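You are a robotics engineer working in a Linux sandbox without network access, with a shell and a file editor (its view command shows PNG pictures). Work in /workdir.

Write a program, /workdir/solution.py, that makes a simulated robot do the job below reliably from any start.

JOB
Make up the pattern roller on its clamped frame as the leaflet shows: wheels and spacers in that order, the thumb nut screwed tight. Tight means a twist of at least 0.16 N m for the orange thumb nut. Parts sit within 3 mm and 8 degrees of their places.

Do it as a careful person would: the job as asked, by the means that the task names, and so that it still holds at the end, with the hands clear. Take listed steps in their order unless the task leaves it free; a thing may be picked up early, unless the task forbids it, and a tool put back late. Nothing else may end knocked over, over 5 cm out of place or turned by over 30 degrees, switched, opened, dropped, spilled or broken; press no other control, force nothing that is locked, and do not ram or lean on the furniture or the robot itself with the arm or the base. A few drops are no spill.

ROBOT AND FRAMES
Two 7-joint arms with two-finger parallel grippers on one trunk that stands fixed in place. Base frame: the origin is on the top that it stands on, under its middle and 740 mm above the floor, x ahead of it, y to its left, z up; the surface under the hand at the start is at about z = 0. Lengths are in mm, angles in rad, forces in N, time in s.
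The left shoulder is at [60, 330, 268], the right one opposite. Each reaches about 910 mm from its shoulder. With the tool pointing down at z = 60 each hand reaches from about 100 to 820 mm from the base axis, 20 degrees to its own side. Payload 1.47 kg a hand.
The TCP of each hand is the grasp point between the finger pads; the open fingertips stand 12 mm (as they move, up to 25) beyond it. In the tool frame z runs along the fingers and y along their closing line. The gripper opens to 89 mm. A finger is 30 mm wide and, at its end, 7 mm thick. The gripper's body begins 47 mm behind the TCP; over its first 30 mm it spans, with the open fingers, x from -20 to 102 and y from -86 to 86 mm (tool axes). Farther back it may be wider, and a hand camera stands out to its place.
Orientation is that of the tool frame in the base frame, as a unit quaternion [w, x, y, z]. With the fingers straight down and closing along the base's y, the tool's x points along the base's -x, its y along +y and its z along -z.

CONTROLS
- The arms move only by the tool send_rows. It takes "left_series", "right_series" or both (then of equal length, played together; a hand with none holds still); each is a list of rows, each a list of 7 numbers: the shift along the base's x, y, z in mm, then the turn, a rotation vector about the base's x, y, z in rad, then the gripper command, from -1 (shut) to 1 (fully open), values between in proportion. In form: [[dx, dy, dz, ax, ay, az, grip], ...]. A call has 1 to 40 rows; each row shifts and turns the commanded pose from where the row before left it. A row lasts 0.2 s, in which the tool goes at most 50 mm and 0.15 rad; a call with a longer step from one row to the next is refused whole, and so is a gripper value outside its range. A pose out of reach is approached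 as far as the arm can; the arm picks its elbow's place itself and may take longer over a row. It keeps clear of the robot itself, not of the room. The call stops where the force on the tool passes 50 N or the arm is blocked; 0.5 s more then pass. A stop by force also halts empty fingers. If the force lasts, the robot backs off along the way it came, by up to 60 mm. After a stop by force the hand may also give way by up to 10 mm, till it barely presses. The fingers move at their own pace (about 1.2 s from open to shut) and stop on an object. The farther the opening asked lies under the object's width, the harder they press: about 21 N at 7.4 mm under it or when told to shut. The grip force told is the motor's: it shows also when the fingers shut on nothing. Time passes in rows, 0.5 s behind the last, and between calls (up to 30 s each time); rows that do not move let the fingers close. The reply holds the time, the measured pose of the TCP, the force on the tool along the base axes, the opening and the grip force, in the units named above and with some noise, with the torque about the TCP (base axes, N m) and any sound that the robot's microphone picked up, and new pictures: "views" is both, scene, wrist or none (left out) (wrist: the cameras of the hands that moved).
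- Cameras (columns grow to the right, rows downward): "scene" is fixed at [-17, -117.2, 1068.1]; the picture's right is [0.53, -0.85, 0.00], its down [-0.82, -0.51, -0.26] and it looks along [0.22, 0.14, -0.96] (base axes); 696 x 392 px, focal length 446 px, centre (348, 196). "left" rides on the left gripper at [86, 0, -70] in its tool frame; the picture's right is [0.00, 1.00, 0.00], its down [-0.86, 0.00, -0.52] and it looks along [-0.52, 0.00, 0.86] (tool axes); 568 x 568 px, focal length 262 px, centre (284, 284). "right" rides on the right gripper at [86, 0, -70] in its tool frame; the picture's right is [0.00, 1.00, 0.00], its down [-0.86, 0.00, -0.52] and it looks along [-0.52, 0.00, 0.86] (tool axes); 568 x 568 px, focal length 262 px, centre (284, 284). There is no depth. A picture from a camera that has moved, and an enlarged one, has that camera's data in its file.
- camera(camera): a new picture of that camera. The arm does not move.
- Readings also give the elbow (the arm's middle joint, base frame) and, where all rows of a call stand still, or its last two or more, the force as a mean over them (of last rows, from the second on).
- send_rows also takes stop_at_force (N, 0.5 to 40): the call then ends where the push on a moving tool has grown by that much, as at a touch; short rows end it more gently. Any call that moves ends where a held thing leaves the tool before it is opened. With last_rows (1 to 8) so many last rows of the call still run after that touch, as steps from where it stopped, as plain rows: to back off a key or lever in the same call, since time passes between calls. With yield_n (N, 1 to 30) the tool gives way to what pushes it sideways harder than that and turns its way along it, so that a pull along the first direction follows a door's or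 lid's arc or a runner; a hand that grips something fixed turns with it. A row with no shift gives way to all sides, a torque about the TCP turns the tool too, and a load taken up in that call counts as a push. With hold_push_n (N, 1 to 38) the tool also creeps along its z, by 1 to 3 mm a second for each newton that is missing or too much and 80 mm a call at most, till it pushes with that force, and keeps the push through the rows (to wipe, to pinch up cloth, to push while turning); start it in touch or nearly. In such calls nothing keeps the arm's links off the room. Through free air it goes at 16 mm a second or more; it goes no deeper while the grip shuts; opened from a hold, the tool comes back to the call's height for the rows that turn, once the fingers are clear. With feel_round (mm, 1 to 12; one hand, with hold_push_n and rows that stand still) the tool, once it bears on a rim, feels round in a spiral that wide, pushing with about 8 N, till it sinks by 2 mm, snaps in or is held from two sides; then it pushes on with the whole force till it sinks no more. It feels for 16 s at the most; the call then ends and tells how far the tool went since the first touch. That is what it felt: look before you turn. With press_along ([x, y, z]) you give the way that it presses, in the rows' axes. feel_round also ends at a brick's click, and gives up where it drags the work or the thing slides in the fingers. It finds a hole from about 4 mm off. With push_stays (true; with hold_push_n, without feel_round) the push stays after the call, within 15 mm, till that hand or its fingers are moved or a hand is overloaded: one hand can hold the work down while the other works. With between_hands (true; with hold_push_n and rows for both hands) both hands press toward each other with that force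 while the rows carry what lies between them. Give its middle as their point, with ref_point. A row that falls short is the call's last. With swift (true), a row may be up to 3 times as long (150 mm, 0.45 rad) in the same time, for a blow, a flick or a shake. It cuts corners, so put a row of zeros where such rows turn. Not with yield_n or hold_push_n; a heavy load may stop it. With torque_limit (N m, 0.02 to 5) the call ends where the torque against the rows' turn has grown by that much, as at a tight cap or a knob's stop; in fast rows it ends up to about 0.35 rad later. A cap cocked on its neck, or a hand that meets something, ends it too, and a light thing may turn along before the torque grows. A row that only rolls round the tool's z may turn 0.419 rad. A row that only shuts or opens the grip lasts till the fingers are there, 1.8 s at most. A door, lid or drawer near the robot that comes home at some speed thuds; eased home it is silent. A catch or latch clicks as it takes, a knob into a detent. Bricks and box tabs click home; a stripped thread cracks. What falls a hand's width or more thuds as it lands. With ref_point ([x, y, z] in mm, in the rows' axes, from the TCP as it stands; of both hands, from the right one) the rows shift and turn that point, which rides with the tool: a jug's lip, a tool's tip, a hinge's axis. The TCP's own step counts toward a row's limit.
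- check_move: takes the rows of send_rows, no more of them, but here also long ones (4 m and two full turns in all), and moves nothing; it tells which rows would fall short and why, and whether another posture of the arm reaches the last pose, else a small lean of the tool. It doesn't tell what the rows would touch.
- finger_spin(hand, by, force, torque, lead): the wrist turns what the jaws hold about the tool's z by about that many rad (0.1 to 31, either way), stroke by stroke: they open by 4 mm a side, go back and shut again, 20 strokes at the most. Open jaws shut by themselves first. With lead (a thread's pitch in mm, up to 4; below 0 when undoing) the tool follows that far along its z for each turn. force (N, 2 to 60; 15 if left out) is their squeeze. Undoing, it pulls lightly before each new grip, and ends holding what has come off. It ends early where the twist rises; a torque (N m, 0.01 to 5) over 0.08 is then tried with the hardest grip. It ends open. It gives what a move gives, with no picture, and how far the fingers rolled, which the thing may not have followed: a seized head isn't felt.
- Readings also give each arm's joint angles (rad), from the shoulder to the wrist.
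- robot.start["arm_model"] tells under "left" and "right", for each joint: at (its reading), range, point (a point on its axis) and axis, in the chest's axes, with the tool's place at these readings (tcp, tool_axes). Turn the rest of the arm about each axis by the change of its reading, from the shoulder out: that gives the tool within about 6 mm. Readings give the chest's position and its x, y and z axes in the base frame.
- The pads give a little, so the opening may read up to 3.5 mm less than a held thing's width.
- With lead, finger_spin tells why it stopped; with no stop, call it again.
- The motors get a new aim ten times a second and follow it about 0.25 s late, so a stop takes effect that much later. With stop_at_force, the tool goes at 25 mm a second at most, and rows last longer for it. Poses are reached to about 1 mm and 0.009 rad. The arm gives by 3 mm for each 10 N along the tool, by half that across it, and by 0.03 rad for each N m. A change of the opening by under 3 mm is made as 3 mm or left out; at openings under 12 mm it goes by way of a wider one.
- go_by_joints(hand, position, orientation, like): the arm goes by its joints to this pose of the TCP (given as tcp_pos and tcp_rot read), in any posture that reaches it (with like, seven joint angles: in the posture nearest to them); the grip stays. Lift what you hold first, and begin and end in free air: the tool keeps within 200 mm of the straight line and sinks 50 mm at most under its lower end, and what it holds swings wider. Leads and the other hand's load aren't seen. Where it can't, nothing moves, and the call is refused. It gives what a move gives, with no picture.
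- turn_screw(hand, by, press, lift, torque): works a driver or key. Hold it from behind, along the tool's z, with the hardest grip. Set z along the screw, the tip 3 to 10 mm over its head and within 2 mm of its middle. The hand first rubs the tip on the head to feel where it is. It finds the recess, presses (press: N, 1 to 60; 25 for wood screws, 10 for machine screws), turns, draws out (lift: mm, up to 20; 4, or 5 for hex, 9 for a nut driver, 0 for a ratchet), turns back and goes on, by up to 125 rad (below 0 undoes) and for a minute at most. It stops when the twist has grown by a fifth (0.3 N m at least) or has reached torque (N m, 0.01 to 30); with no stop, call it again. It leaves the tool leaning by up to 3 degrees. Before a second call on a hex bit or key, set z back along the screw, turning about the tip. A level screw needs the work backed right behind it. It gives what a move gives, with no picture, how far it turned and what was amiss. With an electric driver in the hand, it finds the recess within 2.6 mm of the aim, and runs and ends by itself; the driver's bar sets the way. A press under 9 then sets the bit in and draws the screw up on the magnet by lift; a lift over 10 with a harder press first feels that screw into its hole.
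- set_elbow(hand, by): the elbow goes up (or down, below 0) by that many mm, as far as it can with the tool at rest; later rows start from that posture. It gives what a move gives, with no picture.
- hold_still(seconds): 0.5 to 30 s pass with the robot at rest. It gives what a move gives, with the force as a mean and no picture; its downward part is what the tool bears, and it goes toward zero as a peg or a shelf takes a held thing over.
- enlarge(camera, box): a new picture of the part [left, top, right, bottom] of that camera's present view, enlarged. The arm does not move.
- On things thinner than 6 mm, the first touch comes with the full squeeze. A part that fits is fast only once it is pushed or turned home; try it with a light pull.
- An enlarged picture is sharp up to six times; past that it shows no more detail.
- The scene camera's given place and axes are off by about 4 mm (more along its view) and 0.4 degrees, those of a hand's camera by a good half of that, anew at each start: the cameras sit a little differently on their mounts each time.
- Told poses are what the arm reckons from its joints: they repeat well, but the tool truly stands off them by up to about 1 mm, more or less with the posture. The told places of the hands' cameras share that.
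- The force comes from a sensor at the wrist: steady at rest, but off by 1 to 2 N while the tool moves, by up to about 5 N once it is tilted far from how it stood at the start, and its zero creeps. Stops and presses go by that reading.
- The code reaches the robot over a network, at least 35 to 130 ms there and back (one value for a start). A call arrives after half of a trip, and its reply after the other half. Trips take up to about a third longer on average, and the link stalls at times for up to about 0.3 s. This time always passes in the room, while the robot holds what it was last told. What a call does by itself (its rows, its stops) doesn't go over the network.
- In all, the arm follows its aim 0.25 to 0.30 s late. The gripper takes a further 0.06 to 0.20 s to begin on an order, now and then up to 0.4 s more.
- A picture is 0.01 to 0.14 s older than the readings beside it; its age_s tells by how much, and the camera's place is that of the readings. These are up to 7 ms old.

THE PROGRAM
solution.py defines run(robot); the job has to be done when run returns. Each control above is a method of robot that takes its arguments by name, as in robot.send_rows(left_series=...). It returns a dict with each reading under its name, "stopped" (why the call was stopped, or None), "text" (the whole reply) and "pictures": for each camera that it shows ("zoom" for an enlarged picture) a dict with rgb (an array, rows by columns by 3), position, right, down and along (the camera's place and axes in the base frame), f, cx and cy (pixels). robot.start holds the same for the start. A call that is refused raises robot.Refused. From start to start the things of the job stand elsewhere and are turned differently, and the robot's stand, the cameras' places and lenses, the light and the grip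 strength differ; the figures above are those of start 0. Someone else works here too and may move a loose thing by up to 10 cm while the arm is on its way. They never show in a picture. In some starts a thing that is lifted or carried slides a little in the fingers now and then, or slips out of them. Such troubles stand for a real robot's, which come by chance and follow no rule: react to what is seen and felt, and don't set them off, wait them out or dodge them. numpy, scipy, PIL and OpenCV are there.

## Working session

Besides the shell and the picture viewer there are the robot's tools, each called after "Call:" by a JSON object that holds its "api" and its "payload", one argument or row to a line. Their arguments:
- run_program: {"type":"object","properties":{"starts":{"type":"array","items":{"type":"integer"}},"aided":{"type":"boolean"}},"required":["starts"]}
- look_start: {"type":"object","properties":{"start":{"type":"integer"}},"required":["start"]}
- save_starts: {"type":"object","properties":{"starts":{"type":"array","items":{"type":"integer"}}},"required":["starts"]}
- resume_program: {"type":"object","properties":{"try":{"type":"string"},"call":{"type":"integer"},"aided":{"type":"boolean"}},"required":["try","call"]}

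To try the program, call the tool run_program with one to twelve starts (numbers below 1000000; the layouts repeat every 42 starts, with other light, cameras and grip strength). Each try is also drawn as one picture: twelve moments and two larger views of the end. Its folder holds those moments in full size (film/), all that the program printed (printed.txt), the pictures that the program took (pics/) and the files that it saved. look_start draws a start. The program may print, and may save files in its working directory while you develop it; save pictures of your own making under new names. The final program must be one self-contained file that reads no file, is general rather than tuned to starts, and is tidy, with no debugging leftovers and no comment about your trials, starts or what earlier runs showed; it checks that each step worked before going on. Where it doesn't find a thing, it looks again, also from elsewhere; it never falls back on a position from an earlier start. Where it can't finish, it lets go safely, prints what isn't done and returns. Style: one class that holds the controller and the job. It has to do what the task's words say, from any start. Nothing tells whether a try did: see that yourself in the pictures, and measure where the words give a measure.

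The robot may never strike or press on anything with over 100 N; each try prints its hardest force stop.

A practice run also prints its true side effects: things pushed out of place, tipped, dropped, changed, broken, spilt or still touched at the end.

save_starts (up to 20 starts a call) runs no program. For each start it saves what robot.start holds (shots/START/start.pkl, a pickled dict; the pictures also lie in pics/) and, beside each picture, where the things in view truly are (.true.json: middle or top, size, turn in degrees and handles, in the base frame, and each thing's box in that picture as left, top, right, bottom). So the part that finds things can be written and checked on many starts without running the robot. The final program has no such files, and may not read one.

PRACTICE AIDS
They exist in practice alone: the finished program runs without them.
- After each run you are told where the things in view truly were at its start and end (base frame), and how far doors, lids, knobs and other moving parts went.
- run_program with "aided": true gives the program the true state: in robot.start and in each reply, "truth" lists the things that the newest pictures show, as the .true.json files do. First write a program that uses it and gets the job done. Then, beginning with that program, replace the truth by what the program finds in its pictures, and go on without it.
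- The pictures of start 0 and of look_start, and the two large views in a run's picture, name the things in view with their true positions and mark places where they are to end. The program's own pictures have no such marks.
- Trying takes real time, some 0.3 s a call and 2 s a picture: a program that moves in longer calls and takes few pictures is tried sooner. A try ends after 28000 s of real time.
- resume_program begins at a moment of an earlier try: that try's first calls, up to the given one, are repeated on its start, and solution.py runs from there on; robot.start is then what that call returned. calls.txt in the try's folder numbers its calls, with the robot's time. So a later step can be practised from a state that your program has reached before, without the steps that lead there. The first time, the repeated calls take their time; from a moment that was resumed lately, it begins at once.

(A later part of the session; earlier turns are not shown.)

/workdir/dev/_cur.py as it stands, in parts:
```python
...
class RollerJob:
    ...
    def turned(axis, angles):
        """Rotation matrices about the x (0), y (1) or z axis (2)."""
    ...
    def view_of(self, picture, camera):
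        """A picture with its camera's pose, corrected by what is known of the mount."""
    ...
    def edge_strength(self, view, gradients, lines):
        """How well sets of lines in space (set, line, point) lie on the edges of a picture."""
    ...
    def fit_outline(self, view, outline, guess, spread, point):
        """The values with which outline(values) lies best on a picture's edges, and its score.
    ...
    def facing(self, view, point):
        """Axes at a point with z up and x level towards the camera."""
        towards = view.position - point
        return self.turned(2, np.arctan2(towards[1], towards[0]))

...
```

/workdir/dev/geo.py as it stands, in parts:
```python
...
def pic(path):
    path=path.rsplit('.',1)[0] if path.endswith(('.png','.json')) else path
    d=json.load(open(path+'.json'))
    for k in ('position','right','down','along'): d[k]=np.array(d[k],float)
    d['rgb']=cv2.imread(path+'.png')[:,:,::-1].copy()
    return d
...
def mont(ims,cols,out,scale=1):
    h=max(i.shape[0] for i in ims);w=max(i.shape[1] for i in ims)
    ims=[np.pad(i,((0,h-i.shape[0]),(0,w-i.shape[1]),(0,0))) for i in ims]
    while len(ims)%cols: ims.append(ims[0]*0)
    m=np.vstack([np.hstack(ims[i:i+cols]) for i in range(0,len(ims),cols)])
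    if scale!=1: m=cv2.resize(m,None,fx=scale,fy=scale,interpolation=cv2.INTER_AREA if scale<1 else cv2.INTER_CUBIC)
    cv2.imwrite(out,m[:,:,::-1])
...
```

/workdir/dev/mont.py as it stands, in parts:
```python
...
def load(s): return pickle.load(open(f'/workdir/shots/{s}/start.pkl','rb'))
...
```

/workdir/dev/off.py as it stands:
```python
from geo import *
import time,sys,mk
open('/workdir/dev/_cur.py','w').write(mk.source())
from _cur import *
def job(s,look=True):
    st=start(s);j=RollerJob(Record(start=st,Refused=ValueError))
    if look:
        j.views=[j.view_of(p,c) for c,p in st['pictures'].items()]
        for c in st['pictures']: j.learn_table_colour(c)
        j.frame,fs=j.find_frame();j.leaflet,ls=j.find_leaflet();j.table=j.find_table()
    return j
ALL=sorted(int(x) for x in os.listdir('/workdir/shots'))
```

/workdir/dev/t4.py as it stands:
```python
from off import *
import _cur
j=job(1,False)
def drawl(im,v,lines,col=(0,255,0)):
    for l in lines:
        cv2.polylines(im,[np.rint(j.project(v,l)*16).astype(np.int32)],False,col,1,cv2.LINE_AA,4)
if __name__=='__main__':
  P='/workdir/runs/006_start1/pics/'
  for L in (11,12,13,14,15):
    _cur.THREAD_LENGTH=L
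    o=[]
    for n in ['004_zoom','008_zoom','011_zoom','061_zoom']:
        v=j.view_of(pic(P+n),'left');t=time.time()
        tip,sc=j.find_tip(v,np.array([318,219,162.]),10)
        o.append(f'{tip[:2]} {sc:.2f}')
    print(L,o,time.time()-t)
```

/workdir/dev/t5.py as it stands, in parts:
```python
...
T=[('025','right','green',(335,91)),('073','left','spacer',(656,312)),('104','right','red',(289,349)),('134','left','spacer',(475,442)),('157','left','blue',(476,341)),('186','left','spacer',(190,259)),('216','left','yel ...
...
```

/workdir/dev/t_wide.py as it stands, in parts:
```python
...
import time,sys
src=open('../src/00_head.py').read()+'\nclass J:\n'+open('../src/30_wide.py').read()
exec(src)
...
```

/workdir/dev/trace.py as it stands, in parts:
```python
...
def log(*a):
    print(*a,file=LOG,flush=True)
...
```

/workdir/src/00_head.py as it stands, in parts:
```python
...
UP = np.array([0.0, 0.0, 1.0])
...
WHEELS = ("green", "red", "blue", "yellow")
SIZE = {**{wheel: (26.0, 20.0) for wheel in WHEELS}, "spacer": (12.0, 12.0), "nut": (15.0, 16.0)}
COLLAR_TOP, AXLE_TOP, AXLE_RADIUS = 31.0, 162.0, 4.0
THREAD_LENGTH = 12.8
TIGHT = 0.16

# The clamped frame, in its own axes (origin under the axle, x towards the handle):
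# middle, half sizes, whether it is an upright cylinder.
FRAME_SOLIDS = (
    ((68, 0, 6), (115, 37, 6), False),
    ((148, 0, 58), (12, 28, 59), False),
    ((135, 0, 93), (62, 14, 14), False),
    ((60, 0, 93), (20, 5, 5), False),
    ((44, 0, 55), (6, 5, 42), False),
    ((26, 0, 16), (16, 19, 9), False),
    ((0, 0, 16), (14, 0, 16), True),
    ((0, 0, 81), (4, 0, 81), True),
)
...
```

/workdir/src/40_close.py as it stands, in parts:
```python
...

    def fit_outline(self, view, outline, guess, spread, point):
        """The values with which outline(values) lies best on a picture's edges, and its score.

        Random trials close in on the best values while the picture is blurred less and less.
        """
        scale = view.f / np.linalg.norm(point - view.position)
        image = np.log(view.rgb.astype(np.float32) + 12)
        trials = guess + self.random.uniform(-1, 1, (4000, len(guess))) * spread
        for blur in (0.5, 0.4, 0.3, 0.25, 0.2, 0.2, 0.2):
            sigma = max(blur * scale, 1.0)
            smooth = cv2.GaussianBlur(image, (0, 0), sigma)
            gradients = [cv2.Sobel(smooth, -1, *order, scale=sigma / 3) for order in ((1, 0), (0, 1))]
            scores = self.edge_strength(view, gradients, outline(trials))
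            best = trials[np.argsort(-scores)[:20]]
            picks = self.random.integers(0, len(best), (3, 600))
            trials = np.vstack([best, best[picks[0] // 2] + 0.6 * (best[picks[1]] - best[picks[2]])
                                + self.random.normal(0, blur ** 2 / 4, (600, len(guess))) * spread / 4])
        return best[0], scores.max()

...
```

View /workdir/view/b.png

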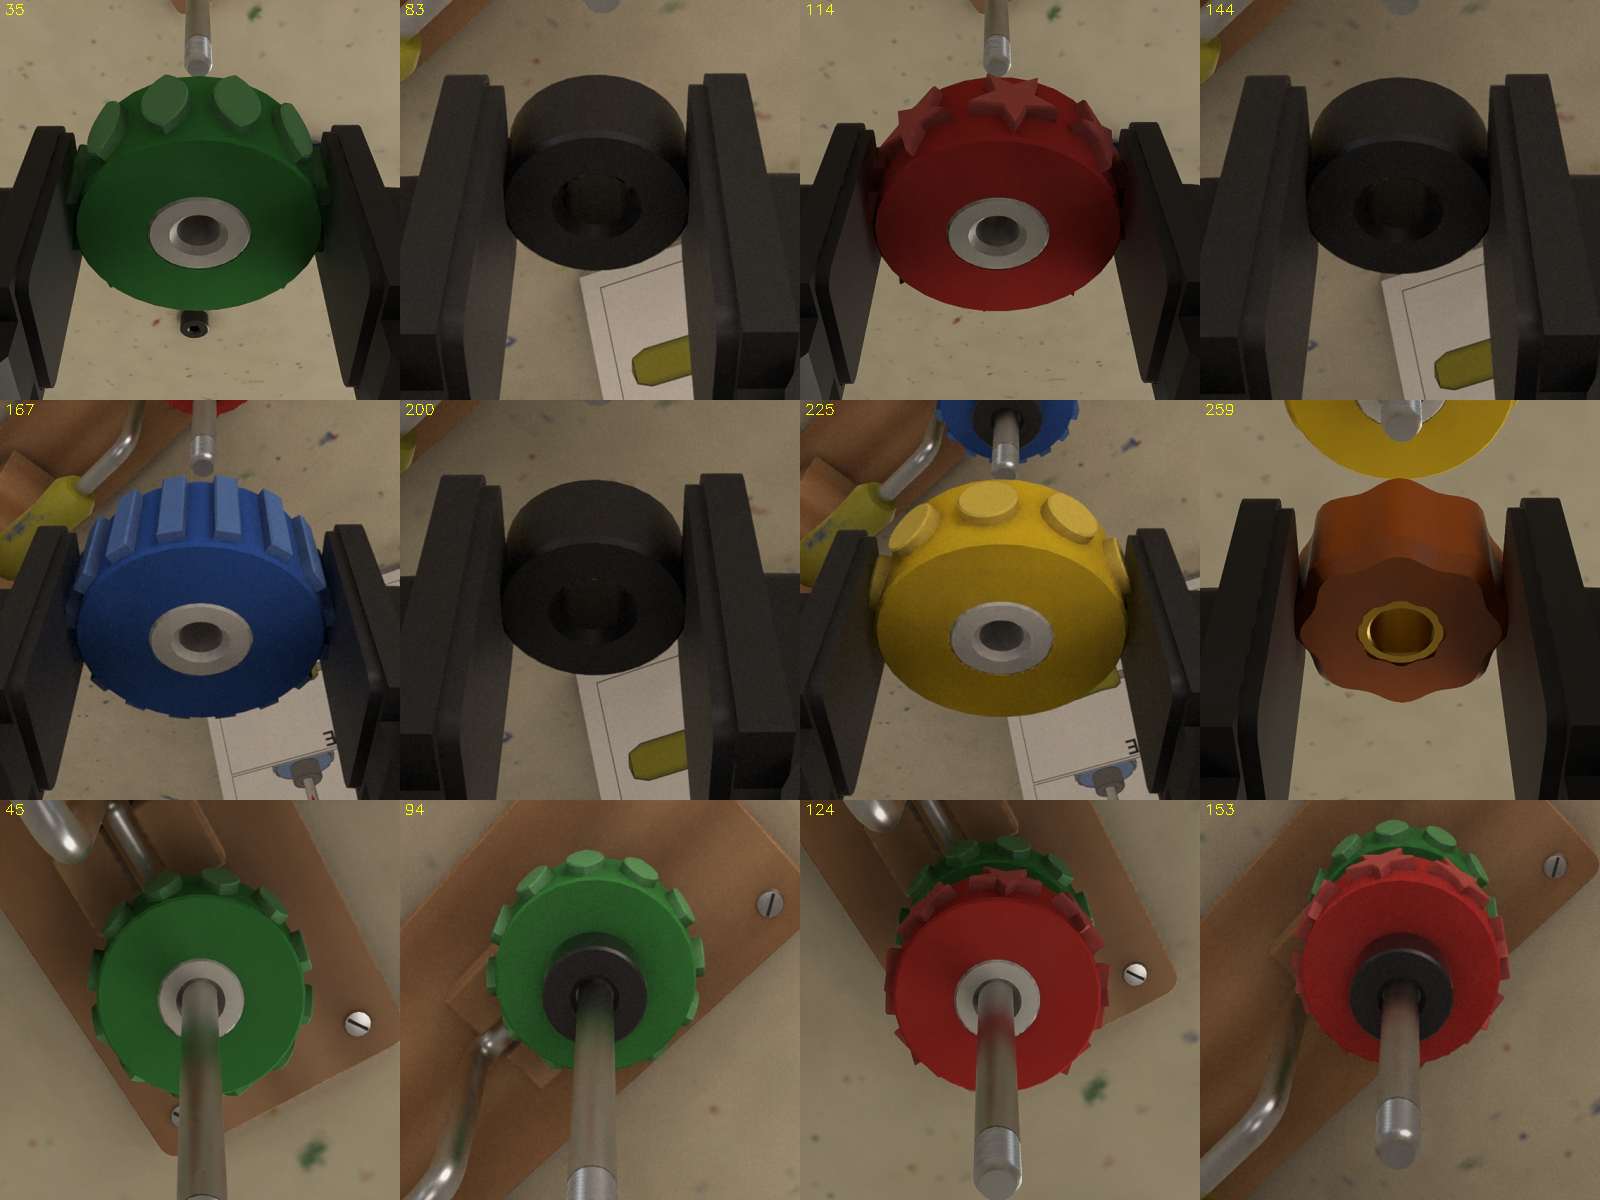

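View /workdir/view/a.png

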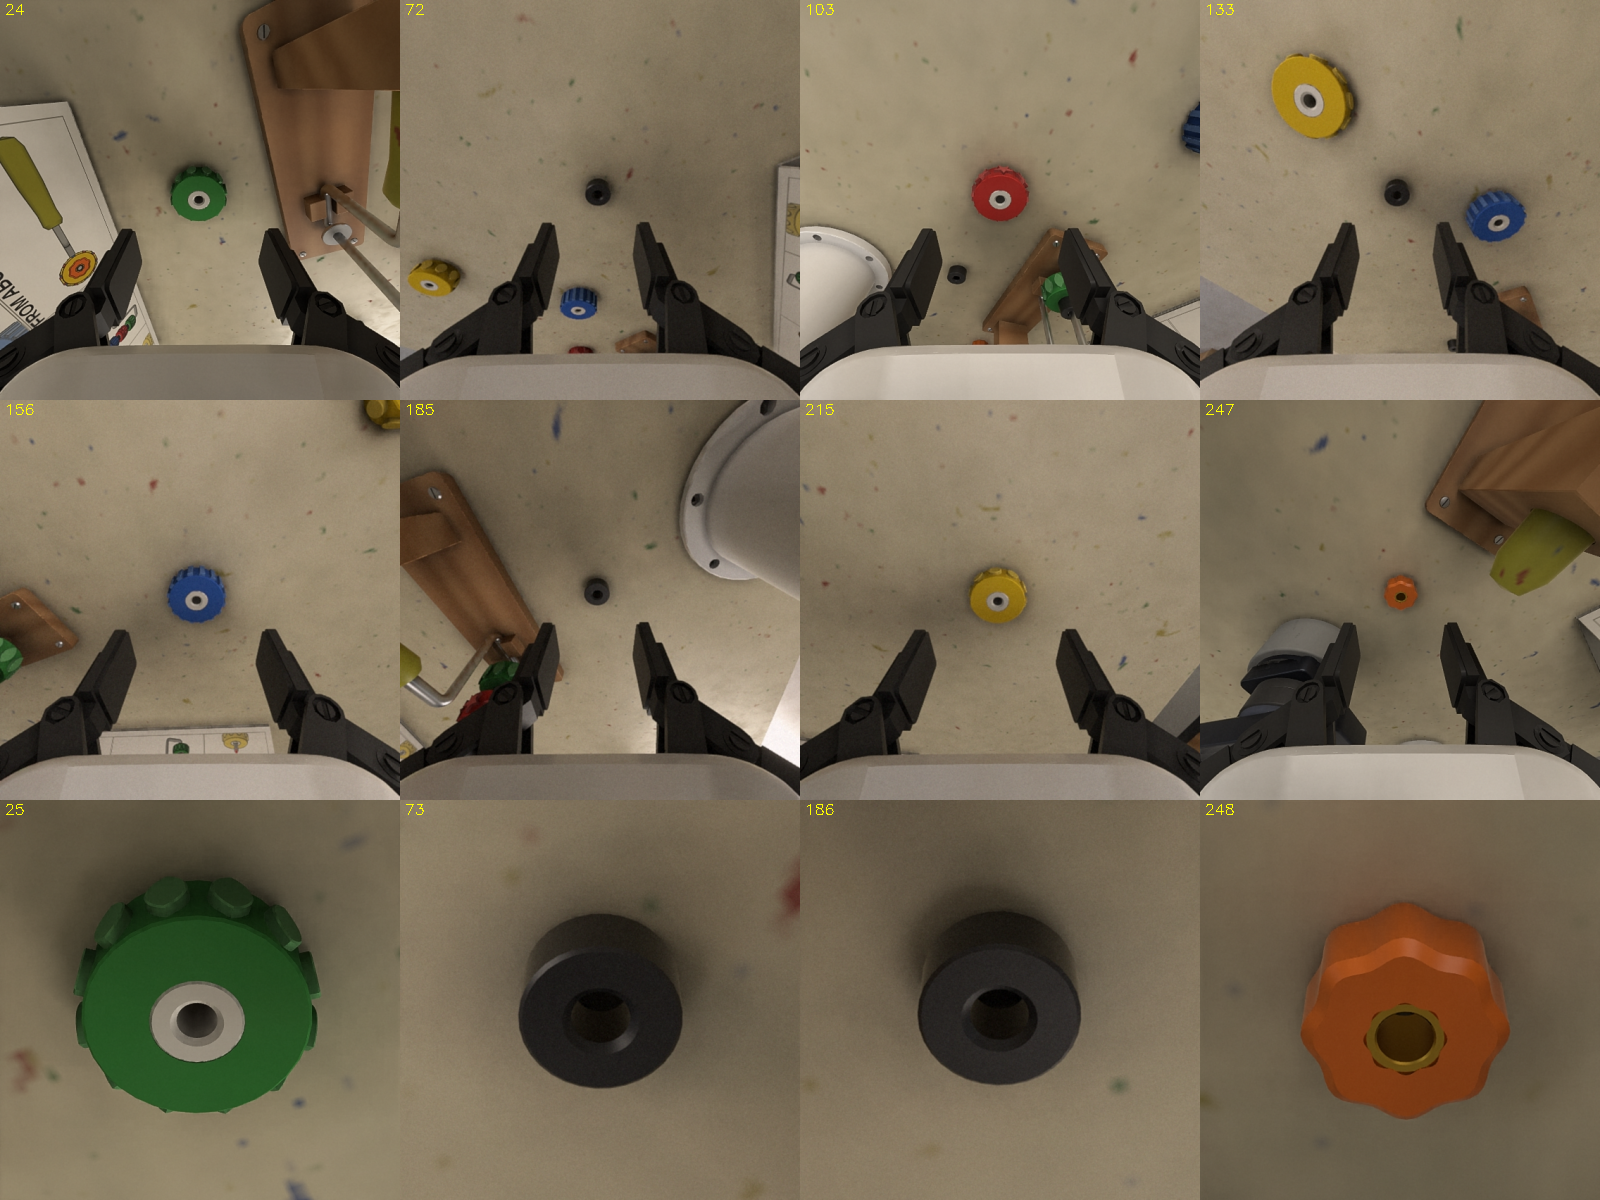

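```bash
cd /workdir/dev; cat > t6.py <<'E'
from t4 import *
from scipy.optimize import minimize
S=pickle.load(open('/workdir/runs/014_start1/state_200.pkl','rb'));j.mount=S['mount']
P='/workdir/runs/014_start1/pics/'
def grads(v,s=1.0):
    im=np.log(v.rgb.astype(np.float32)+12);sm=cv2.GaussianBlur(im,(0,0),s);return [cv2.Sobel(sm,-1,*o,scale=s/3) for o in((1,0),(0,1))]
def line(r,lobe,z,a,b,ph,n=41):
    t=np.linspace(a,b,n);R=r+lobe*np.cos(8*t-ph);return np.stack([R*np.cos(t),R*np.sin(t),z+0*t],-1)
if __name__=='__main__':
  ims=[]
  for n,xy,z0 in (('248',(124,55),0),('259',(315.3,222),198.0)):
    v=j.view_of(pic(P+n+'_zoom'),'right');c=np.array([*xy,z0]);F=j.facing(v,c)
    out=lambda p:np.array([line(5.3,0,16,-np.pi,np.pi,0)])[None]@F.T+np.insert(p,2,z0,1)[:,None,None]
    p,sc=j.fit_outline(v,out,np.array(xy),np.array([3,3.]),c);print(p,sc);c[:2]=p
    im=np.clip(255*(v.rgb/255)**.6,0,255).astype(np.uint8).copy()
    for name,g,sp,a,b in (('far',(14.7,.75,14.5,0),(1,.4,1.5,3.2),1.7,4.58),('top',(13.2,.7,16,0),(.8,.4,1,3.2),-2,2),('near',(14.7,.75,14.5,0),(.7,.4,1,3.2),-1.3,1.3),('bot',(14.7,.75,1,0),(1,.4,1.5,3.2),-1.3,1.3),('bore',(4.3,0,16,0),(.4,0,1,0),-3.1,3.1),('ring',(5.3,0,16,0),(.4,0,1,0),-3.1,3.1)):
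        out=lambda q:np.array([[line(x[0],x[1],x[2],a,b,x[3])] for x in q])@F.T+c
        q,sc=j.fit_outline(v,out,np.array(g),np.array(sp),c);print(name,q,sc);drawl(im,v,out(q[None])[0])
    ims.append(im)
  mont(ims,2,'/workdir/view/a.png',1.4)
E
python3 t6.py
```

```text
[124.08  53.74] 0.6285407721469143
far [15.31  0.73 12.44  0.17] 0.8298195076054189
top [13.5   0.66 14.5  -0.11] 0.4871318300689266
near [13.75  0.64 14.85  0.03] 0.5593392187143396
bot [15.43  0.77 -1.09 -0.01] 0.7576014443258241
bore [ 4.75  0.   15.14  0.  ] 0.36767247755633825
ring [ 5.26  0.   14.98  0.  ] 0.6104258291988488
[316.48 221.06] 0.7074130413715214
far [14.27  0.67 15.24  0.07] 0.7286408926621798
top [13.6   0.73 16.36 -0.11] 0.5209665434274574
near [15.51  0.72 14.29 -0.19] 0.4461292266539386
bot [14.93  0.81  0.94 -0.22] 0.777202437568565
bore [ 4.74  0.   15.81  0.  ] 0.5113813432428078
ring [ 5.23  0.   15.5   0.  ] 0.6738016741945657
```

View /workdir/view/a.png

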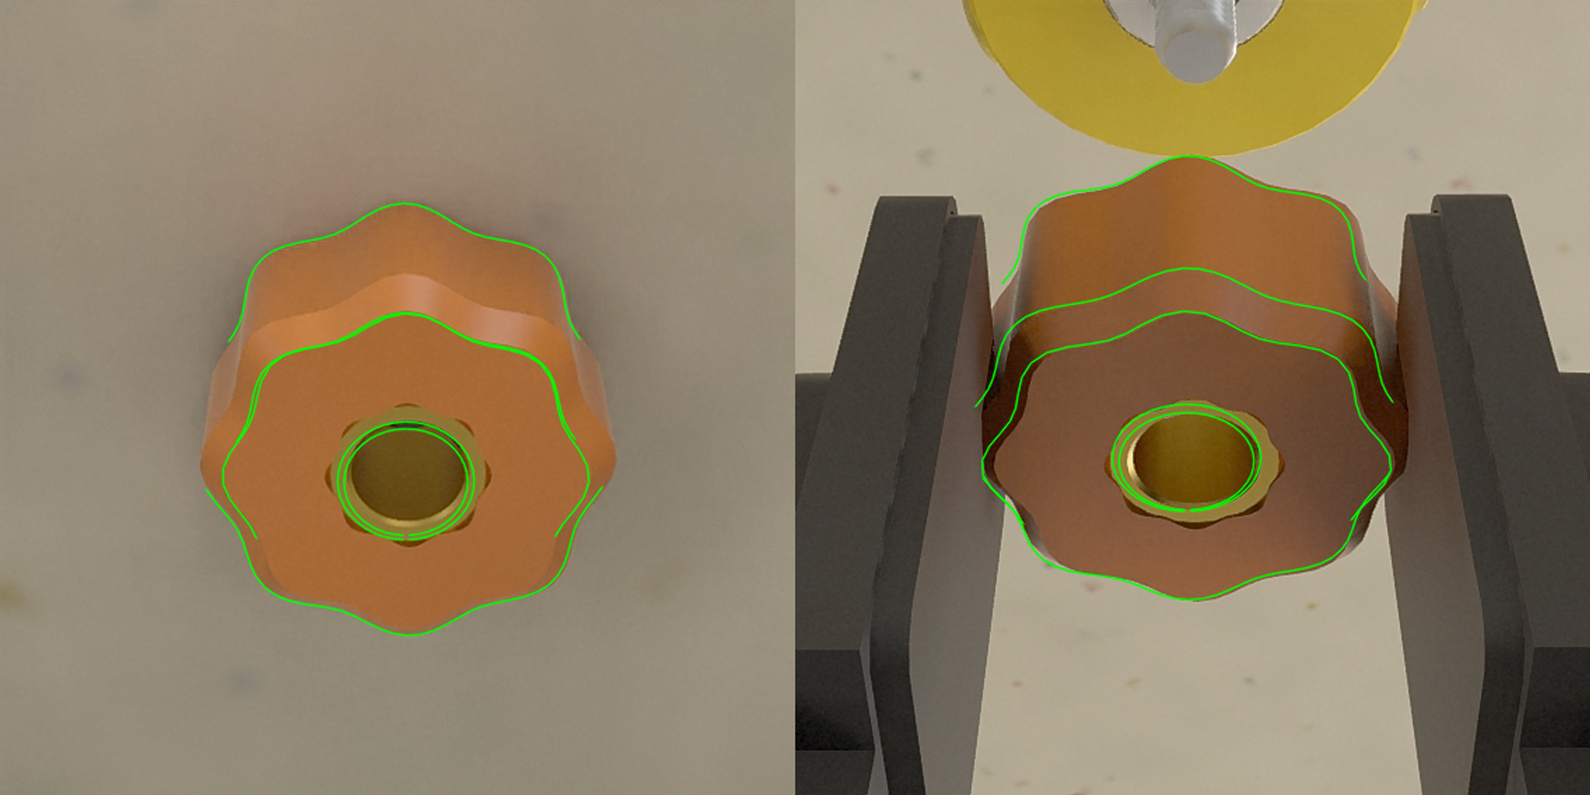

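```bash
cd /workdir/dev; grep -h -o "'name': 'orange thumb nut'[^}]*" ../runs/014_start1/log.txt | head -2; cat > t7.py <<'E'
from t6 import *
ims=[]
for n,xy,z0 in (('248',(124,55),0),('259',(315.3,222),198.0)):
    v=j.view_of(pic(P+n+'_zoom'),'right');c=np.array([*xy,z0]);F=j.facing(v,c)
    def one(x):
        R,l,zc,rt,ph,zb=x[3:]
        return np.array([line(R,l,zc,2.0,4.28,ph),line(R,l,zb,-1.2,1.2,ph),line(rt,l*rt/R,16,-2,0,ph),line(rt,l*rt/R,16,0,2,ph),line(R,l,zc,-1.2,1.2,ph)])@F.T+c+x[:3]
    out=lambda q:np.array([one(x) for x in q])
    g=np.array([0,0,0,15.2,.78,13.5,13.3,0,0]);sp=np.array([2,2,0 if z0==0 else 0,.5,.1,1,.5,.4,0])
    for it in range(3):
        g,sc=j.fit_outline(v,out,g,sp/(1+2*it),c);print(g,sc)
    im=np.clip(255*(v.rgb/255)**.6,0,255).astype(np.uint8).copy();drawl(im,v,one(g));ims.append(im)
    G=grads(v);print([round(float(j.edge_strength(v,G,l[None,None])[0]),2) for l in one(g)])
mont(ims,2,'/workdir/view/a.png',1.4)
E
python3 t7.py
```

```text
'name': 'orange thumb nut', 'centre': [124.0, 55.0, 8.0], 'size': [31.0, 31.0, 16.0], 'yaw': 31.0, 'tilt': 0, 'foot_top_z': [0.0, 16.0]
'name': 'orange thumb nut', 'centre': [315.0, 222.0, 206.0], 'size': [31.0, 31.0, 16.0], 'yaw': 151.0, 'tilt': 1, 'foot_top_z': [198.0, 214.0]
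[ 0.41 -1.11  0.   15.26  0.75 13.67 13.37  0.07  0.  ] 0.6770191473109047
[ 0.44 -1.1   0.   15.24  0.74 13.68 13.33  0.11  0.  ] 0.6744647996425237
[ 0.42 -1.12  0.   15.26  0.72 13.51 13.32  0.08  0.  ] 0.6707057432323499
[0.76, 0.57, 0.49, 0.46, 0.69]
[ 1.76 -0.28  0.   15.35  0.74 13.47 13.81  0.02  0.  ] 0.6730665998122427
[ 1.81 -0.26  0.   15.39  0.74 13.41 13.82  0.01  0.  ] 0.6752072087232457
[ 1.77 -0.31  0.   15.37  0.73 13.49 13.78  0.01  0.  ] 0.6726555536362747
[0.69, 0.56, 0.6, 0.41, 0.43]
```

View /workdir/view/a.png

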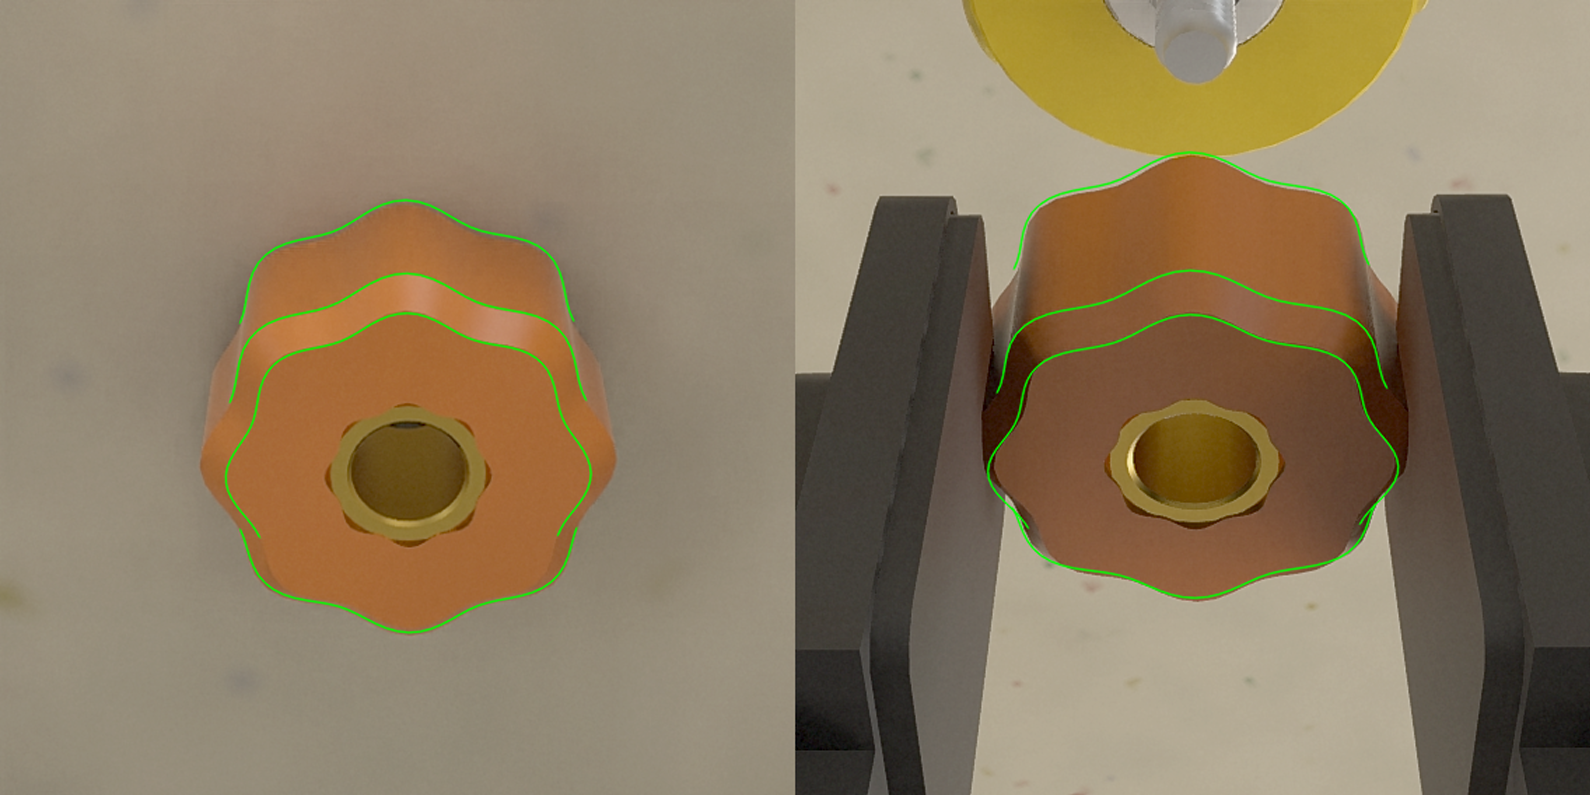

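```bash
cd /workdir/dev; cat > t8.py <<'E'
from t6 import *
from t5 import T
ims=[]
for n,h,k,xy in T:
    if k=='nut': continue
    v=j.view_of(pic(P+n+'_zoom'),h);c=np.array([*xy,0.]);F=j.facing(v,c)
    if k=='spacer':
        one=lambda x:np.array([line(x[2],0,x[3],1.7,4.58,0),line(x[2],0,x[4],-1.3,1.3,0),line(x[5],0,12,-1.5,1.5,0),line(x[6],0,12,-3.14,3.14,0)])@F.T+c+[x[0],x[1],0]
        g=np.array([0,0,12,11.2,.8,11.2,5.7]);sp=np.array([2,2,.3,.7,.7,.3,.3])
    else:
        one=lambda x:np.array([line(x[2],0,20,-3.14,3.14,0),line(x[3],0,x[4],1.7,4.58,0),line(x[5],0,x[6],-1.4,1.4,0),line(x[7],0,20,-3.14,3.14,0)])@F.T+c+[x[0],x[1],0]
        g=np.array([0,0,9.93,23.7,19.5,23.7,19.5,5.6]);sp=np.array([2,2,.3,.4,.6,.4,.6,.3])
    out=lambda q:np.array([one(x) for x in q])
    for it in range(2):
        g,sc=j.fit_outline(v,out,g,sp/(1+2*it),c)
    G=grads(v);print(k,g,round(sc,2),[round(float(j.edge_strength(v,G,l[None,None])[0]),2) for l in one(g)])
E
python3 t8.py
```

```text
green [ 0.29 -1.03  9.59 23.85 18.82 23.9  18.38  5.32] 0.72 [0.79, 0.74, 0.62, 0.64]
spacer [-0.07 -0.78 12.06 11.14 -0.08 11.65  5.71] 0.7 [0.86, 0.64, 0.46, 0.52]
red [ 0.77  0.23  9.86 23.76 19.71 23.94 19.4   5.7 ] 0.73 [0.84, 0.81, 0.58, 0.63]
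spacer [-0.11 -0.45 11.89 11.14 -0.87 11.73  5.77] 0.71 [0.84, 0.62, 0.44, 0.45]
blue [-1.02 -0.68  9.98 23.64 20.02 24.02 18.93  5.69] 0.7 [0.83, 0.71, 0.6, 0.57]
spacer [-0.03 -0.69 12.03 11.2   0.3  11.34  5.72] 0.77 [0.85, 0.63, 0.66, 0.69]
yellow [ 0.18  0.13 10.07 23.97 19.32 23.99 18.79  5.72] 0.73 [0.78, 0.8, 0.64, 0.62]
```

```bash
cd /workdir; python3 - <<'E'
import re
p='src/00_head.py';s=open(p).read()
s=s.replace('''"spacer": (12.0, 12.0), "nut": (15.0, 16.0)}
''','''"spacer": (12.0, 12.0), "nut": (15.5, 16.0)}
''')
s=s.replace('''TIGHT = 0.16
''','''TIGHT = 0.16

# The edges of a part that show from above, as arcs (radius, depth of its eight lobes, height,
# first angle, last angle); the angle 0 faces the camera.
EDGES = {
    **{wheel: ((9.95, 0, 20, -3.14, 0), (9.95, 0, 20, 0, 3.14), (23.9, 0, 19.3, 1.7, 4.6),
               (24, 0, 19, -1.4, 1.4), (5.7, 0, 20, -3.14, 3.14)) for wheel in WHEELS},
    "spacer": ((12, 0, 11.2, 1.7, 3.14), (12, 0, 11.2, 3.14, 4.6), (12, 0, 0.5, -1.3, 0), (12, 0, 0.5, 0, 1.3),
               (11.3, 0, 12, -1.5, 1.5), (5.7, 0, 12, -3.14, 3.14)),
    "nut": ((15.25, 0.75, 13.5, 2.0, 4.3), (15.25, 0.75, 0.7, -1.2, 0), (15.25, 0.75, 0.7, 0, 1.2),
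            (15.25, 0.75, 13.5, -1.2, 1.2), (13.3, 0.66, 16, -2, 0), (13.3, 0.66, 16, 0, 2)),
}
''')
open(p,'w').write(s)
p='src/40_close.py';s=open(p).read()
a=s.index('    def fit_outline');
s=s[:a]+'''    def fit_outline(self, view, outline, spread, point):
        """The values, within spread of zero, that lay outline(values) best on a picture's edges.

        Random trials close in on them while the picture is blurred less and less.  Their score
        is told too.
        """
        scale = view.f / np.linalg.norm(point - view.position)
        image = np.log(view.rgb.astype(np.float32) + 12)
        trials = self.random.uniform(-1, 1, (6000, len(spread))) * spread
        for blur in (0.6, 0.6, 0.5, 0.5, 0.4, 0.4, 0.3, 0.3, 0.25, 0.2, 0.2, 0.2, 0.2):
            sigma = max(blur * scale, 1.0)
            smooth = cv2.GaussianBlur(image, (0, 0), sigma)
            gradients = [cv2.Sobel(smooth, -1, *order, scale=sigma / 3) for order in ((1, 0), (0, 1))]
            scores = self.edge_strength(view, gradients, outline(trials))
            best = trials[np.argsort(-scores)[:int(100 * blur)]]
            picks = self.random.integers(0, len(best), (3, 600))
            trials = np.vstack([best, best[picks[0] // 2] + 0.6 * (best[picks[1]] - best[picks[2]])
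                                + self.random.normal(0, blur ** 2 / 16, (600, len(spread))) * spread])
            trials = np.clip(trials, -spread, spread)
        return best[0], scores.max()

    @staticmethod
    def arcs(edges, phase=0.0):
        """Points along arcs round the z axis, given as in EDGES; phase turns their lobes."""
        radius, lobes, height, first, last = np.array(edges, float).T[:, :, None]
        angles = first + (last - first) * np.linspace(0, 1, 17)
        radii = radius + lobes * np.cos(8 * angles - phase)
        return np.stack([radii * np.cos(angles), radii * np.sin(angles), height + 0 * radii], -1)

    @staticmethod
    def facing(view, point, up=UP):
        """Axes at a point with z along up and x towards the camera."""
        sideways = np.cross(up, view.position - point)
        sideways /= np.linalg.norm(sideways)
        return np.array([np.cross(sideways, up), sideways, up]).T

    def find_tip(self, view, guess, spread):
        """Where a close-up shows the axle's tip, taken to be as high as guess, and the score."""
        rounds = self.arcs(((3.05, 0, 0, -3.14, 0), (3.05, 0, 0, 0, 3.14), (AXLE_RADIUS, 0, -THREAD_LENGTH, -1.2, 1.2)))
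        sides = [np.linspace((0, y, -2.5), (0, y, -24), 17) for y in (-AXLE_RADIUS, AXLE_RADIUS)]
        lines = guess + np.vstack([rounds, sides]) @ self.facing(view, guess).T
        shift, score = self.fit_outline(view, lambda shifts: lines + shifts[:, None, None], spread * (1 - UP), guess)
        return guess + shift, score

    def find_part(self, view, kind, foot, up, spread):
        """A part's pose in a close-up: the middle of its underside, its axis, and the score.

        spread tells how far it may be from the guess: towards the camera, sideways, along its
        axis, and leaning towards the camera.
        """
        axes, middle = self.facing(view, foot, up), SIZE[kind][1] / 2 * UP

        def outline(values):
            turns = axes @ self.turned(1, values[:, 3])
            lines = (self.arcs(EDGES[kind], values[:, 4, None, None]) - middle) @ turns[:, None].swapaxes(2, 3)
            return lines + (foot + (values[:, :3] + middle) @ axes.T)[:, None, None]

        values, score = self.fit_outline(view, outline, np.append(spread, 4.0 * (kind == "nut")), foot)
        up = axes @ self.turned(1, values[3]) @ UP
        return foot + axes @ (values[:3] + middle) - middle[2] * up, up, score
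'''
open(p,'w').write(s)
E
cd dev; cat > t9.py <<'E'
from off import *
j=job(1,False)
S=pickle.load(open('/workdir/runs/014_start1/state_200.pkl','rb'));j.mount=S['mount']
P='/workdir/runs/014_start1/pics/'
from t5 import T
H=[('035','right','green',25.3),('083','left','spacer',27.9),('114','right','red',25),('144','left','spacer',27.9),('167','left','blue',25),('200','left','spacer',27.9),('225','left','yellow',25),('259','right','nut',29)]
rng=np.random.default_rng(1)
for n,h,k,xy in T:
    v=j.view_of(pic(P+n+'_zoom'),h);R=[];t=time.time()
    for i in range(6):
        f,u,sc=j.find_part(v,k,np.array([*xy,0.])+rng.uniform(-5,5,3)*(1,1,0),UP,(8,8,0,0));R.append([*(f[:2]-xy),sc])
    print(k,np.median(R,0),np.ptp(R,axis=0),round((time.time()-t)/6,2))
for n,h,k,z in H:
    v=j.view_of(pic(P+n+'_zoom'),h);R=[];t=time.time()
    A=v.told[1]@j.lens[h].told[1].T;p=v.told[0]-A@j.lens[h].told[0]
    for i in range(10):
        up=A@j.turned(1,rng.uniform(-.25,.25))@-UP
        f,u,sc=j.find_part(v,k,p+A@(np.array([0,0,z])+rng.uniform(-6,6,3)*(1,0,1)),up,(9,1.5,9,.35));R.append([*((f-p)@A-(0,0,z)),*(u@A)[:2]*57.3,sc])
    print(k,np.median(R,0),np.ptp(R,axis=0),round((time.time()-t)/10,2))
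for (n,h,k,z) in zip(('045','094','124','153','177','211','235'),'right left right left left left left'.split(),'green spacer red spacer blue spacer yellow'.split(),(31,51,63,83,95,115,127)):
    v=j.view_of(pic(P+n+'_zoom'),h);tip=S['stations'][h].tip
    o=[]
    for kk,zz in ((k,z),('spacer' if k!='spacer' else 'red',z+SIZE[k][1])):
        f,u,sc=j.find_part(v,kk,np.array([*tip[:2],zz]),UP,(1,1,6,0));o.append((f-(*tip[:2],zz),round(float(sc),2)))
    print(k,o)
E
python3 t9.py
```

```text
green [ 0.04 -1.35  0.76] [0.02 0.05 0.02] 0.28
spacer [ 0.02 -0.64  0.74] [0.1  0.14 0.01] 0.35
red [0.77 0.16 0.75] [0.04 0.05 0.01] 0.27
spacer [ 0.11 -0.22  0.74] [0.08 0.02 0.01] 0.33
blue [-0.99 -0.68  0.71] [0.15 0.12 0.04] 0.29
spacer [-0.07 -0.71  0.78] [0.05 0.04 0.01] 0.33
yellow [0.12 0.25 0.73] [0.12 0.05 0.01] 0.27
nut [ 0.43 -1.06  0.69] [0.03 0.03 0.01] 0.33
green [-0.36  0.02  0.59  0.22  0.02  0.7 ] [1.14 0.23 0.8  1.   0.15 0.03] 0.28
spacer [ 0.9  -0.42 -0.91  1.58  0.01  0.82] [0.22 0.09 0.2  0.22 0.61 0.01] 0.34
red [-0.99 -0.04  0.32  0.74  0.02  0.71] [1.88 0.19 1.32 1.19 0.14 0.01] 0.27
spacer [ 0.72 -0.43 -0.87  0.81 -0.05  0.78] [0.57 0.17 0.35 1.04 0.67 0.01] 0.34
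blue [-1.57 -0.44  0.39  2.06  0.05  0.65] [2.36 0.3  1.52 1.65 0.51 0.02] 0.26
spacer [ 0.19 -0.43 -1.11  1.55 -0.02  0.8 ] [0.27 0.04 0.24 0.45 0.57 0.01] 0.33
yellow [-0.68 -0.36  1.16  0.04  0.09  0.66] [0.78 0.24 0.65 0.38 0.5  0.01] 0.27
nut [-2.05 -0.1   0.13  1.68 -0.01  0.75] [0.13 0.04 0.14 0.05 0.12 0.  ] 0.31
green [(array([-0.29, -0.23, -2.67]), 0.66), (array([ 0.78,  0.81, -0.53]), 0.24)]
spacer [(array([-0.85,  0.14,  1.69]), 0.58), (array([ 0.98,  0.8 , -6.  ]), 0.11)]
red [(array([-0.61, -0.49, -0.32]), 0.69), (array([0.79, 0.7 , 0.24]), 0.24)]
spacer [(array([-0.14, -0.24,  0.35]), 0.59), (array([-0.97,  0.98, -4.9 ]), 0.17)]
blue [(array([-0.32, -0.76, -2.07]), 0.54), (array([-0.03, -1.  ,  0.85]), 0.25)]
spacer [(array([-0.06,  0.62,  1.13]), 0.61), (array([ 0.14,  0.85, -5.74]), 0.17)]
yellow [(array([-0.61, -0.92, -1.56]), 0.6), (array([-0.12,  0.9 ,  5.92]), 0.34)]
```

```bash
cd /workdir/dev; grep -n -B3 "^load" ../runs/014_start1/log.txt | cut -c1-230 | grep -v route; grep -A12 "orange" ../runs/014_start1/log.txt | cut -c1-200| head -40; cat > t10.py <<'E'
from t4 import *
S=pickle.load(open('/workdir/runs/014_start1/state_200.pkl','rb'));j.mount=S['mount']
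P='/workdir/runs/014_start1/pics/'
print(S['mount'],{h:(s.tip,s.axes[:,0]) for h,s in S['stations'].items()})
for n,h in (('035','right'),('114','right'),('259','right'),('167','left'),('225','left')):
    v=j.view_of(pic(P+n+'_zoom'),h);print(j.find_tip(v,S['stations'][h].tip,4.))
E
python3 t10.py
```

```text
48-27 34.3 go_by_joints r {}  0.08 -> [284.  118.1 244.4] F [0.5, 0.3, -0.6] Tz 0.0 w 51.7 27.4 
49-28 35.7 go_by_joints r {}  0.05 -> [315.5 222.3 227. ] F [0.4, 0.1, -0.1] Tz 0.0 w 51.7 26.7 
50-29 enlarge {'camera': 'right', 'box': [193, 257, 377, 441]}
51:load [ 0.32  0.   25.3 ] [{'name': 'green leaf wheel', 'centre': [314.0, 222.0, 212.0], 'size': [52.0, 52.0, 20.0], 'yaw': 149.0, 'tilt': 0, 'foot_top_z': [202.0, 222.0]}]
--
112-67 88.0 go_by_joints l {}  0.02 -> [494.9 234.9 214.5] F [-0.4, 0.0, -0.1] Tz 0.0 w 23.6 28.3 
113-68 89.8 go_by_joints l {}  0.01 -> [314.4 222.6 226.6] F [-0.2, -0.2, 0.2] Tz 0.0 w 23.6 27.6 
114-69 enlarge {'camera': 'left', 'box': [222, 291, 336, 405]}
115:load [ 0.5  0.  27.3] [{'name': 'black spacer', 'centre': [475.0, 442.0, 6.0], 'size': [24.0, 24.0, 12.0], 'yaw': 15.0, 'tilt': 0, 'foot_top_z': [0.0, 12.0]}, {'name': 'black spacer', 'centre': [315.0, 223.0, 205.0], 'size': [
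--
145-92 126.0 go_by_joints r {}  0.08 -> [367.1 293.2 259.9] F [0.3, 0.2, -0.6] Tz 0.0 w 51.7 27.4 
146-93 128.5 go_by_joints r {}  0.04 -> [314.9 222.2 227.7] F [0.3, -0.3, -0.7] Tz -0.01 w 51.7 27.0 
147-94 enlarge {'camera': 'right', 'box': [193, 258, 378, 443]}
148:load [ 0.17  0.   24.6 ] [{'name': 'red star wheel', 'centre': [314.0, 222.0, 213.0], 'size': [52.0, 52.0, 20.0], 'yaw': -172.0, 'tilt': 0, 'foot_top_z': [203.0, 223.0]}]
--
179-117 166.7 go_by_joints l {}  0.02 -> [420.3 305.8 177.5] F [-0.2, 0.0, 0.1] Tz 0.0 w 23.9 27.9 
180-118 168.6 go_by_joints l {}  0.01 -> [314.6 223.3 226.9] F [0.0, 0.1, 0.2] Tz 0.0 w 23.9 28.2 
181-119 enlarge {'camera': 'left', 'box': [222, 291, 335, 404]}
182:load [-0.32  0.   27.6 ] [{'name': 'black spacer', 'centre': [315.0, 223.0, 205.0], 'size': [24.0, 24.0, 12.0], 'yaw': 90.0, 'tilt': 0, 'foot_top_z': [199.0, 211.0]}, {'name': 'black spacer', 'centre': [315.0, 223.0, 57.0], 's
--
206-137 198.8 go_by_joints l {}  0.01 -> [325.2 253.3 239.3] F [-0.2, 0.0, 0.0] Tz -0.02 w 52.1 27.1 
207-138 199.8 go_by_joints l {}  0.0 -> [314.6 221.8 227.4] F [-0.4, 0.0, -0.1] Tz 0.0 w 52.1 27.7 
208-139 enlarge {'camera': 'left', 'box': [183, 257, 372, 445]}
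209:load [ 0.11  0.   24.5 ] [{'name': 'blue stripe wheel', 'centre': [315.0, 222.0, 213.0], 'size': [52.0, 52.0, 20.0], 'yaw': -124.0, 'tilt': 0, 'foot_top_z': [203.0, 223.0]}]
--
243-167 248.0 go_by_joints l {}  0.02 -> [360.3 160.7 194.6] F [0.0, -0.1, 0.1] Tz 0.01 w 23.6 27.5 
244-168 249.3 go_by_joints l {}  0.01 -> [314.6 222.  227.6] F [-0.3, -0.1, 0.2] Tz -0.01 w 23.6 27.9 
245-169 enlarge {'camera': 'left', 'box': [223, 291, 337, 405]}
246:load [ 0.17  0.   27.3 ] [{'name': 'black spacer', 'centre': [315.0, 222.0, 89.0], 'size': [24.0, 24.0, 12.0], 'yaw': 88.0, 'tilt': 0, 'foot_top_z': [83.0, 95.0]}, {'name': 'black spacer', 'centre': [315.0, 223.0, 57.0], 'size
--
272-189 282.4 go_by_joints l {}  0.03 -> [510.4 340.5 189.3] F [-0.4, 0.0, 0.1] Tz 0.0 w 51.7 27.3 
273-190 284.1 go_by_joints l {}  0.0 -> [314.7 222.8 226.7] F [-0.5, -0.1, 0.2] Tz 0.0 w 51.7 26.9 
274-191 enlarge {'camera': 'left', 'box': [183, 255, 371, 443]}
275:load [ 0.71  0.   25.  ] [{'name': 'yellow dot wheel', 'centre': [315.0, 224.0, 212.0], 'size': [52.0, 52.0, 20.0], 'yaw': 149.0, 'tilt': 0, 'foot_top_z': [202.0, 222.0]}]
--
312-220 332.0 go_by_joints r {}  0.01 -> [288.1 160.2 242.6] F [0.3, 0.3, -0.3] Tz 0.01 w 30.8 27.8 
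313-221 334.1 go_by_joints r {}  0.07 -> [315.4 221.9 227. ] F [0.0, 0.2, -0.4] Tz 0.0 w 30.8 28.5 
314-222 enlarge {'camera': 'right', 'box': [222, 281, 346, 406]}
315:load [-0.01  0.   29.  ] [{'name': 'orange thumb nut', 'centre': [315.0, 222.0, 206.0], 'size': [31.0, 31.0, 16.0], 'yaw': 151.0, 'tilt': 1, 'foot_top_z': [198.0, 214.0]}]
truth {'name': 'orange thumb nut', 'centre': [124.0, 55.0, 8.0], 'size': [31.0, 31.0, 16.0], 'yaw': 31.0, 'tilt': 0, 'foot_top_z': [0.0, 16.0]}
213 320.1 send_rows r {'stop_at_force': 5.0} [  0.5   -0.2  -38.73]  -> [124.9  54.8  56. ] F [0.1, 0.2, -0.2] Tz 0.01 w 55.3 0.0 
214 321.5 send_rows r {'stop_at_force': 5.0} [ -0.9    0.2  -16.98]  -> [124.1  55.7  39.5] F [0.0, 0.3, -0.3] Tz 0.01 w 55.3 0.2 
215 322.7 send_rows r {'stop_at_force': 5.0} [ -0.1   -0.7  -10.23]  -> [124.3  54.8  29. ] F [0.1, 0.5, -0.1] Tz 0.01 w 55.3 0.1 
216 324.1 send_rows r {} [0. 0. 0.]  -> [124.4  54.9  29. ] F [0.3, 0.5, -0.2] Tz 0.01 w 30.8 27.9 
217 327.5 send_rows r {'stop_at_force': 20.0} [-0.4   0.1  65.27]  -> [123.4  54.8  95.4] F [0.0, 0.2, -0.4] Tz 0.0 w 30.8 28.3 
## pick [] True 1.3s
## route ['right'] 3 0.1s
218 328.6 go_by_joints r {}  0.03 -> [124.   53.4 144.9] F [0.0, 0.4, -0.4] Tz 0.0 w 30.8 27.4 
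219 329.9 go_by_joints r {}  0.12 -> [257.2  88.5 237.1] F [-0.1, 0.2, -0.5] Tz 0.0 w 30.8 27.8 
220 332.0 go_by_joints r {}  0.01 -> [288.1 160.2 242.6] F [0.3, 0.3, -0.3] Tz 0.01 w 30.8 27.8 
221 334.1 go_by_joints r {}  0.07 -> [315.4 221.9 227. ] F [0.0, 0.2, -0.4] Tz 0.0 w 30.8 28.5 
222 enlarge {'camera': 'right', 'box': [222, 281, 346, 406]}
load [-0.01  0.   29.  ] [{'name': 'orange thumb nut', 'centre': [315.0, 222.0, 206.0], 'size': [31.0, 31.0, 16.0], 'yaw': 151.0, 'tilt': 1, 'foot_top_z': [198.0, 214.0]}]
223 335.4 send_rows r {'stop_at_force': 8.0} [  0.35   0.18 -14.  ]  -> [315.3 222.3 212.4] F [0.0, 0.3, -0.4] Tz 0.01 w 30.8 27.9 
224 336.5 send_rows r {'stop_at_force': 8.0} [  0.45  -0.22 -10.4 ]  -> [316.  221.9 202. ] F [0.0, 0.2, 0.1] Tz 0.01 w 30.8 27.9 
225 337.5 send_rows r {'stop_at_force': 8.0} [-0.25  0.18 -7.  ]  -> [315.6 222.  195.6] F [0.1, 0.3, -0.6] Tz 0.0 w 30.8 28.2 
NUT right [315.75 222.08 162.  ] namespace(kind='nut', foot=array([-0.01,  0.  , 29.  ]), level=array([[ 0.26,  0.97,  0.  ],
       [ 0.97, -0.26,  0.  ],
       [ 0.  ,  0.  , -1.  ]]))
226 338.8 send_rows r {'stop_at_force': 4.0} [  0.15   0.08 -14.6 ]  -> [315.3 221.9 189. ] F [-0.3, -0.3, 0.2] Tz 0.0 w 30.8 27.8 {'stopped': "stopped in row 3 (right hand): the force on the tool cha
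227 enlarge {'camera': 'right', 'box': [190, 239, 376, 426]}
{'scene': array([0., 0., 0., 0., 0., 0.]), 'right': array([-0.52, -0.49, -0.63,  0.  ,  0.  ,  0.  ]), 'left': array([ 2.56, -0.41,  1.81, -0.  ,  0.  ,  0.  ])} {'left': (array([314.55, 222.5 , 162.  ]), array([0., 1., 0.])), 'right': (array([315.75, 222.08, 162.  ]), array([-0.97, -0.26,  0.  ]))}
(array([315.2 , 221.81, 162.  ]), np.float64(0.6089370928288858))
(array([315.42, 221.77, 162.  ]), np.float64(0.6399953697918098))
(array([314.85, 221.66, 162.  ]), np.float64(0.293047838763322))
(array([314.46, 221.76, 162.  ]), np.float64(0.5521808165917683))
(array([314.43, 222.04, 162.  ]), np.float64(0.5379437599233675))
```

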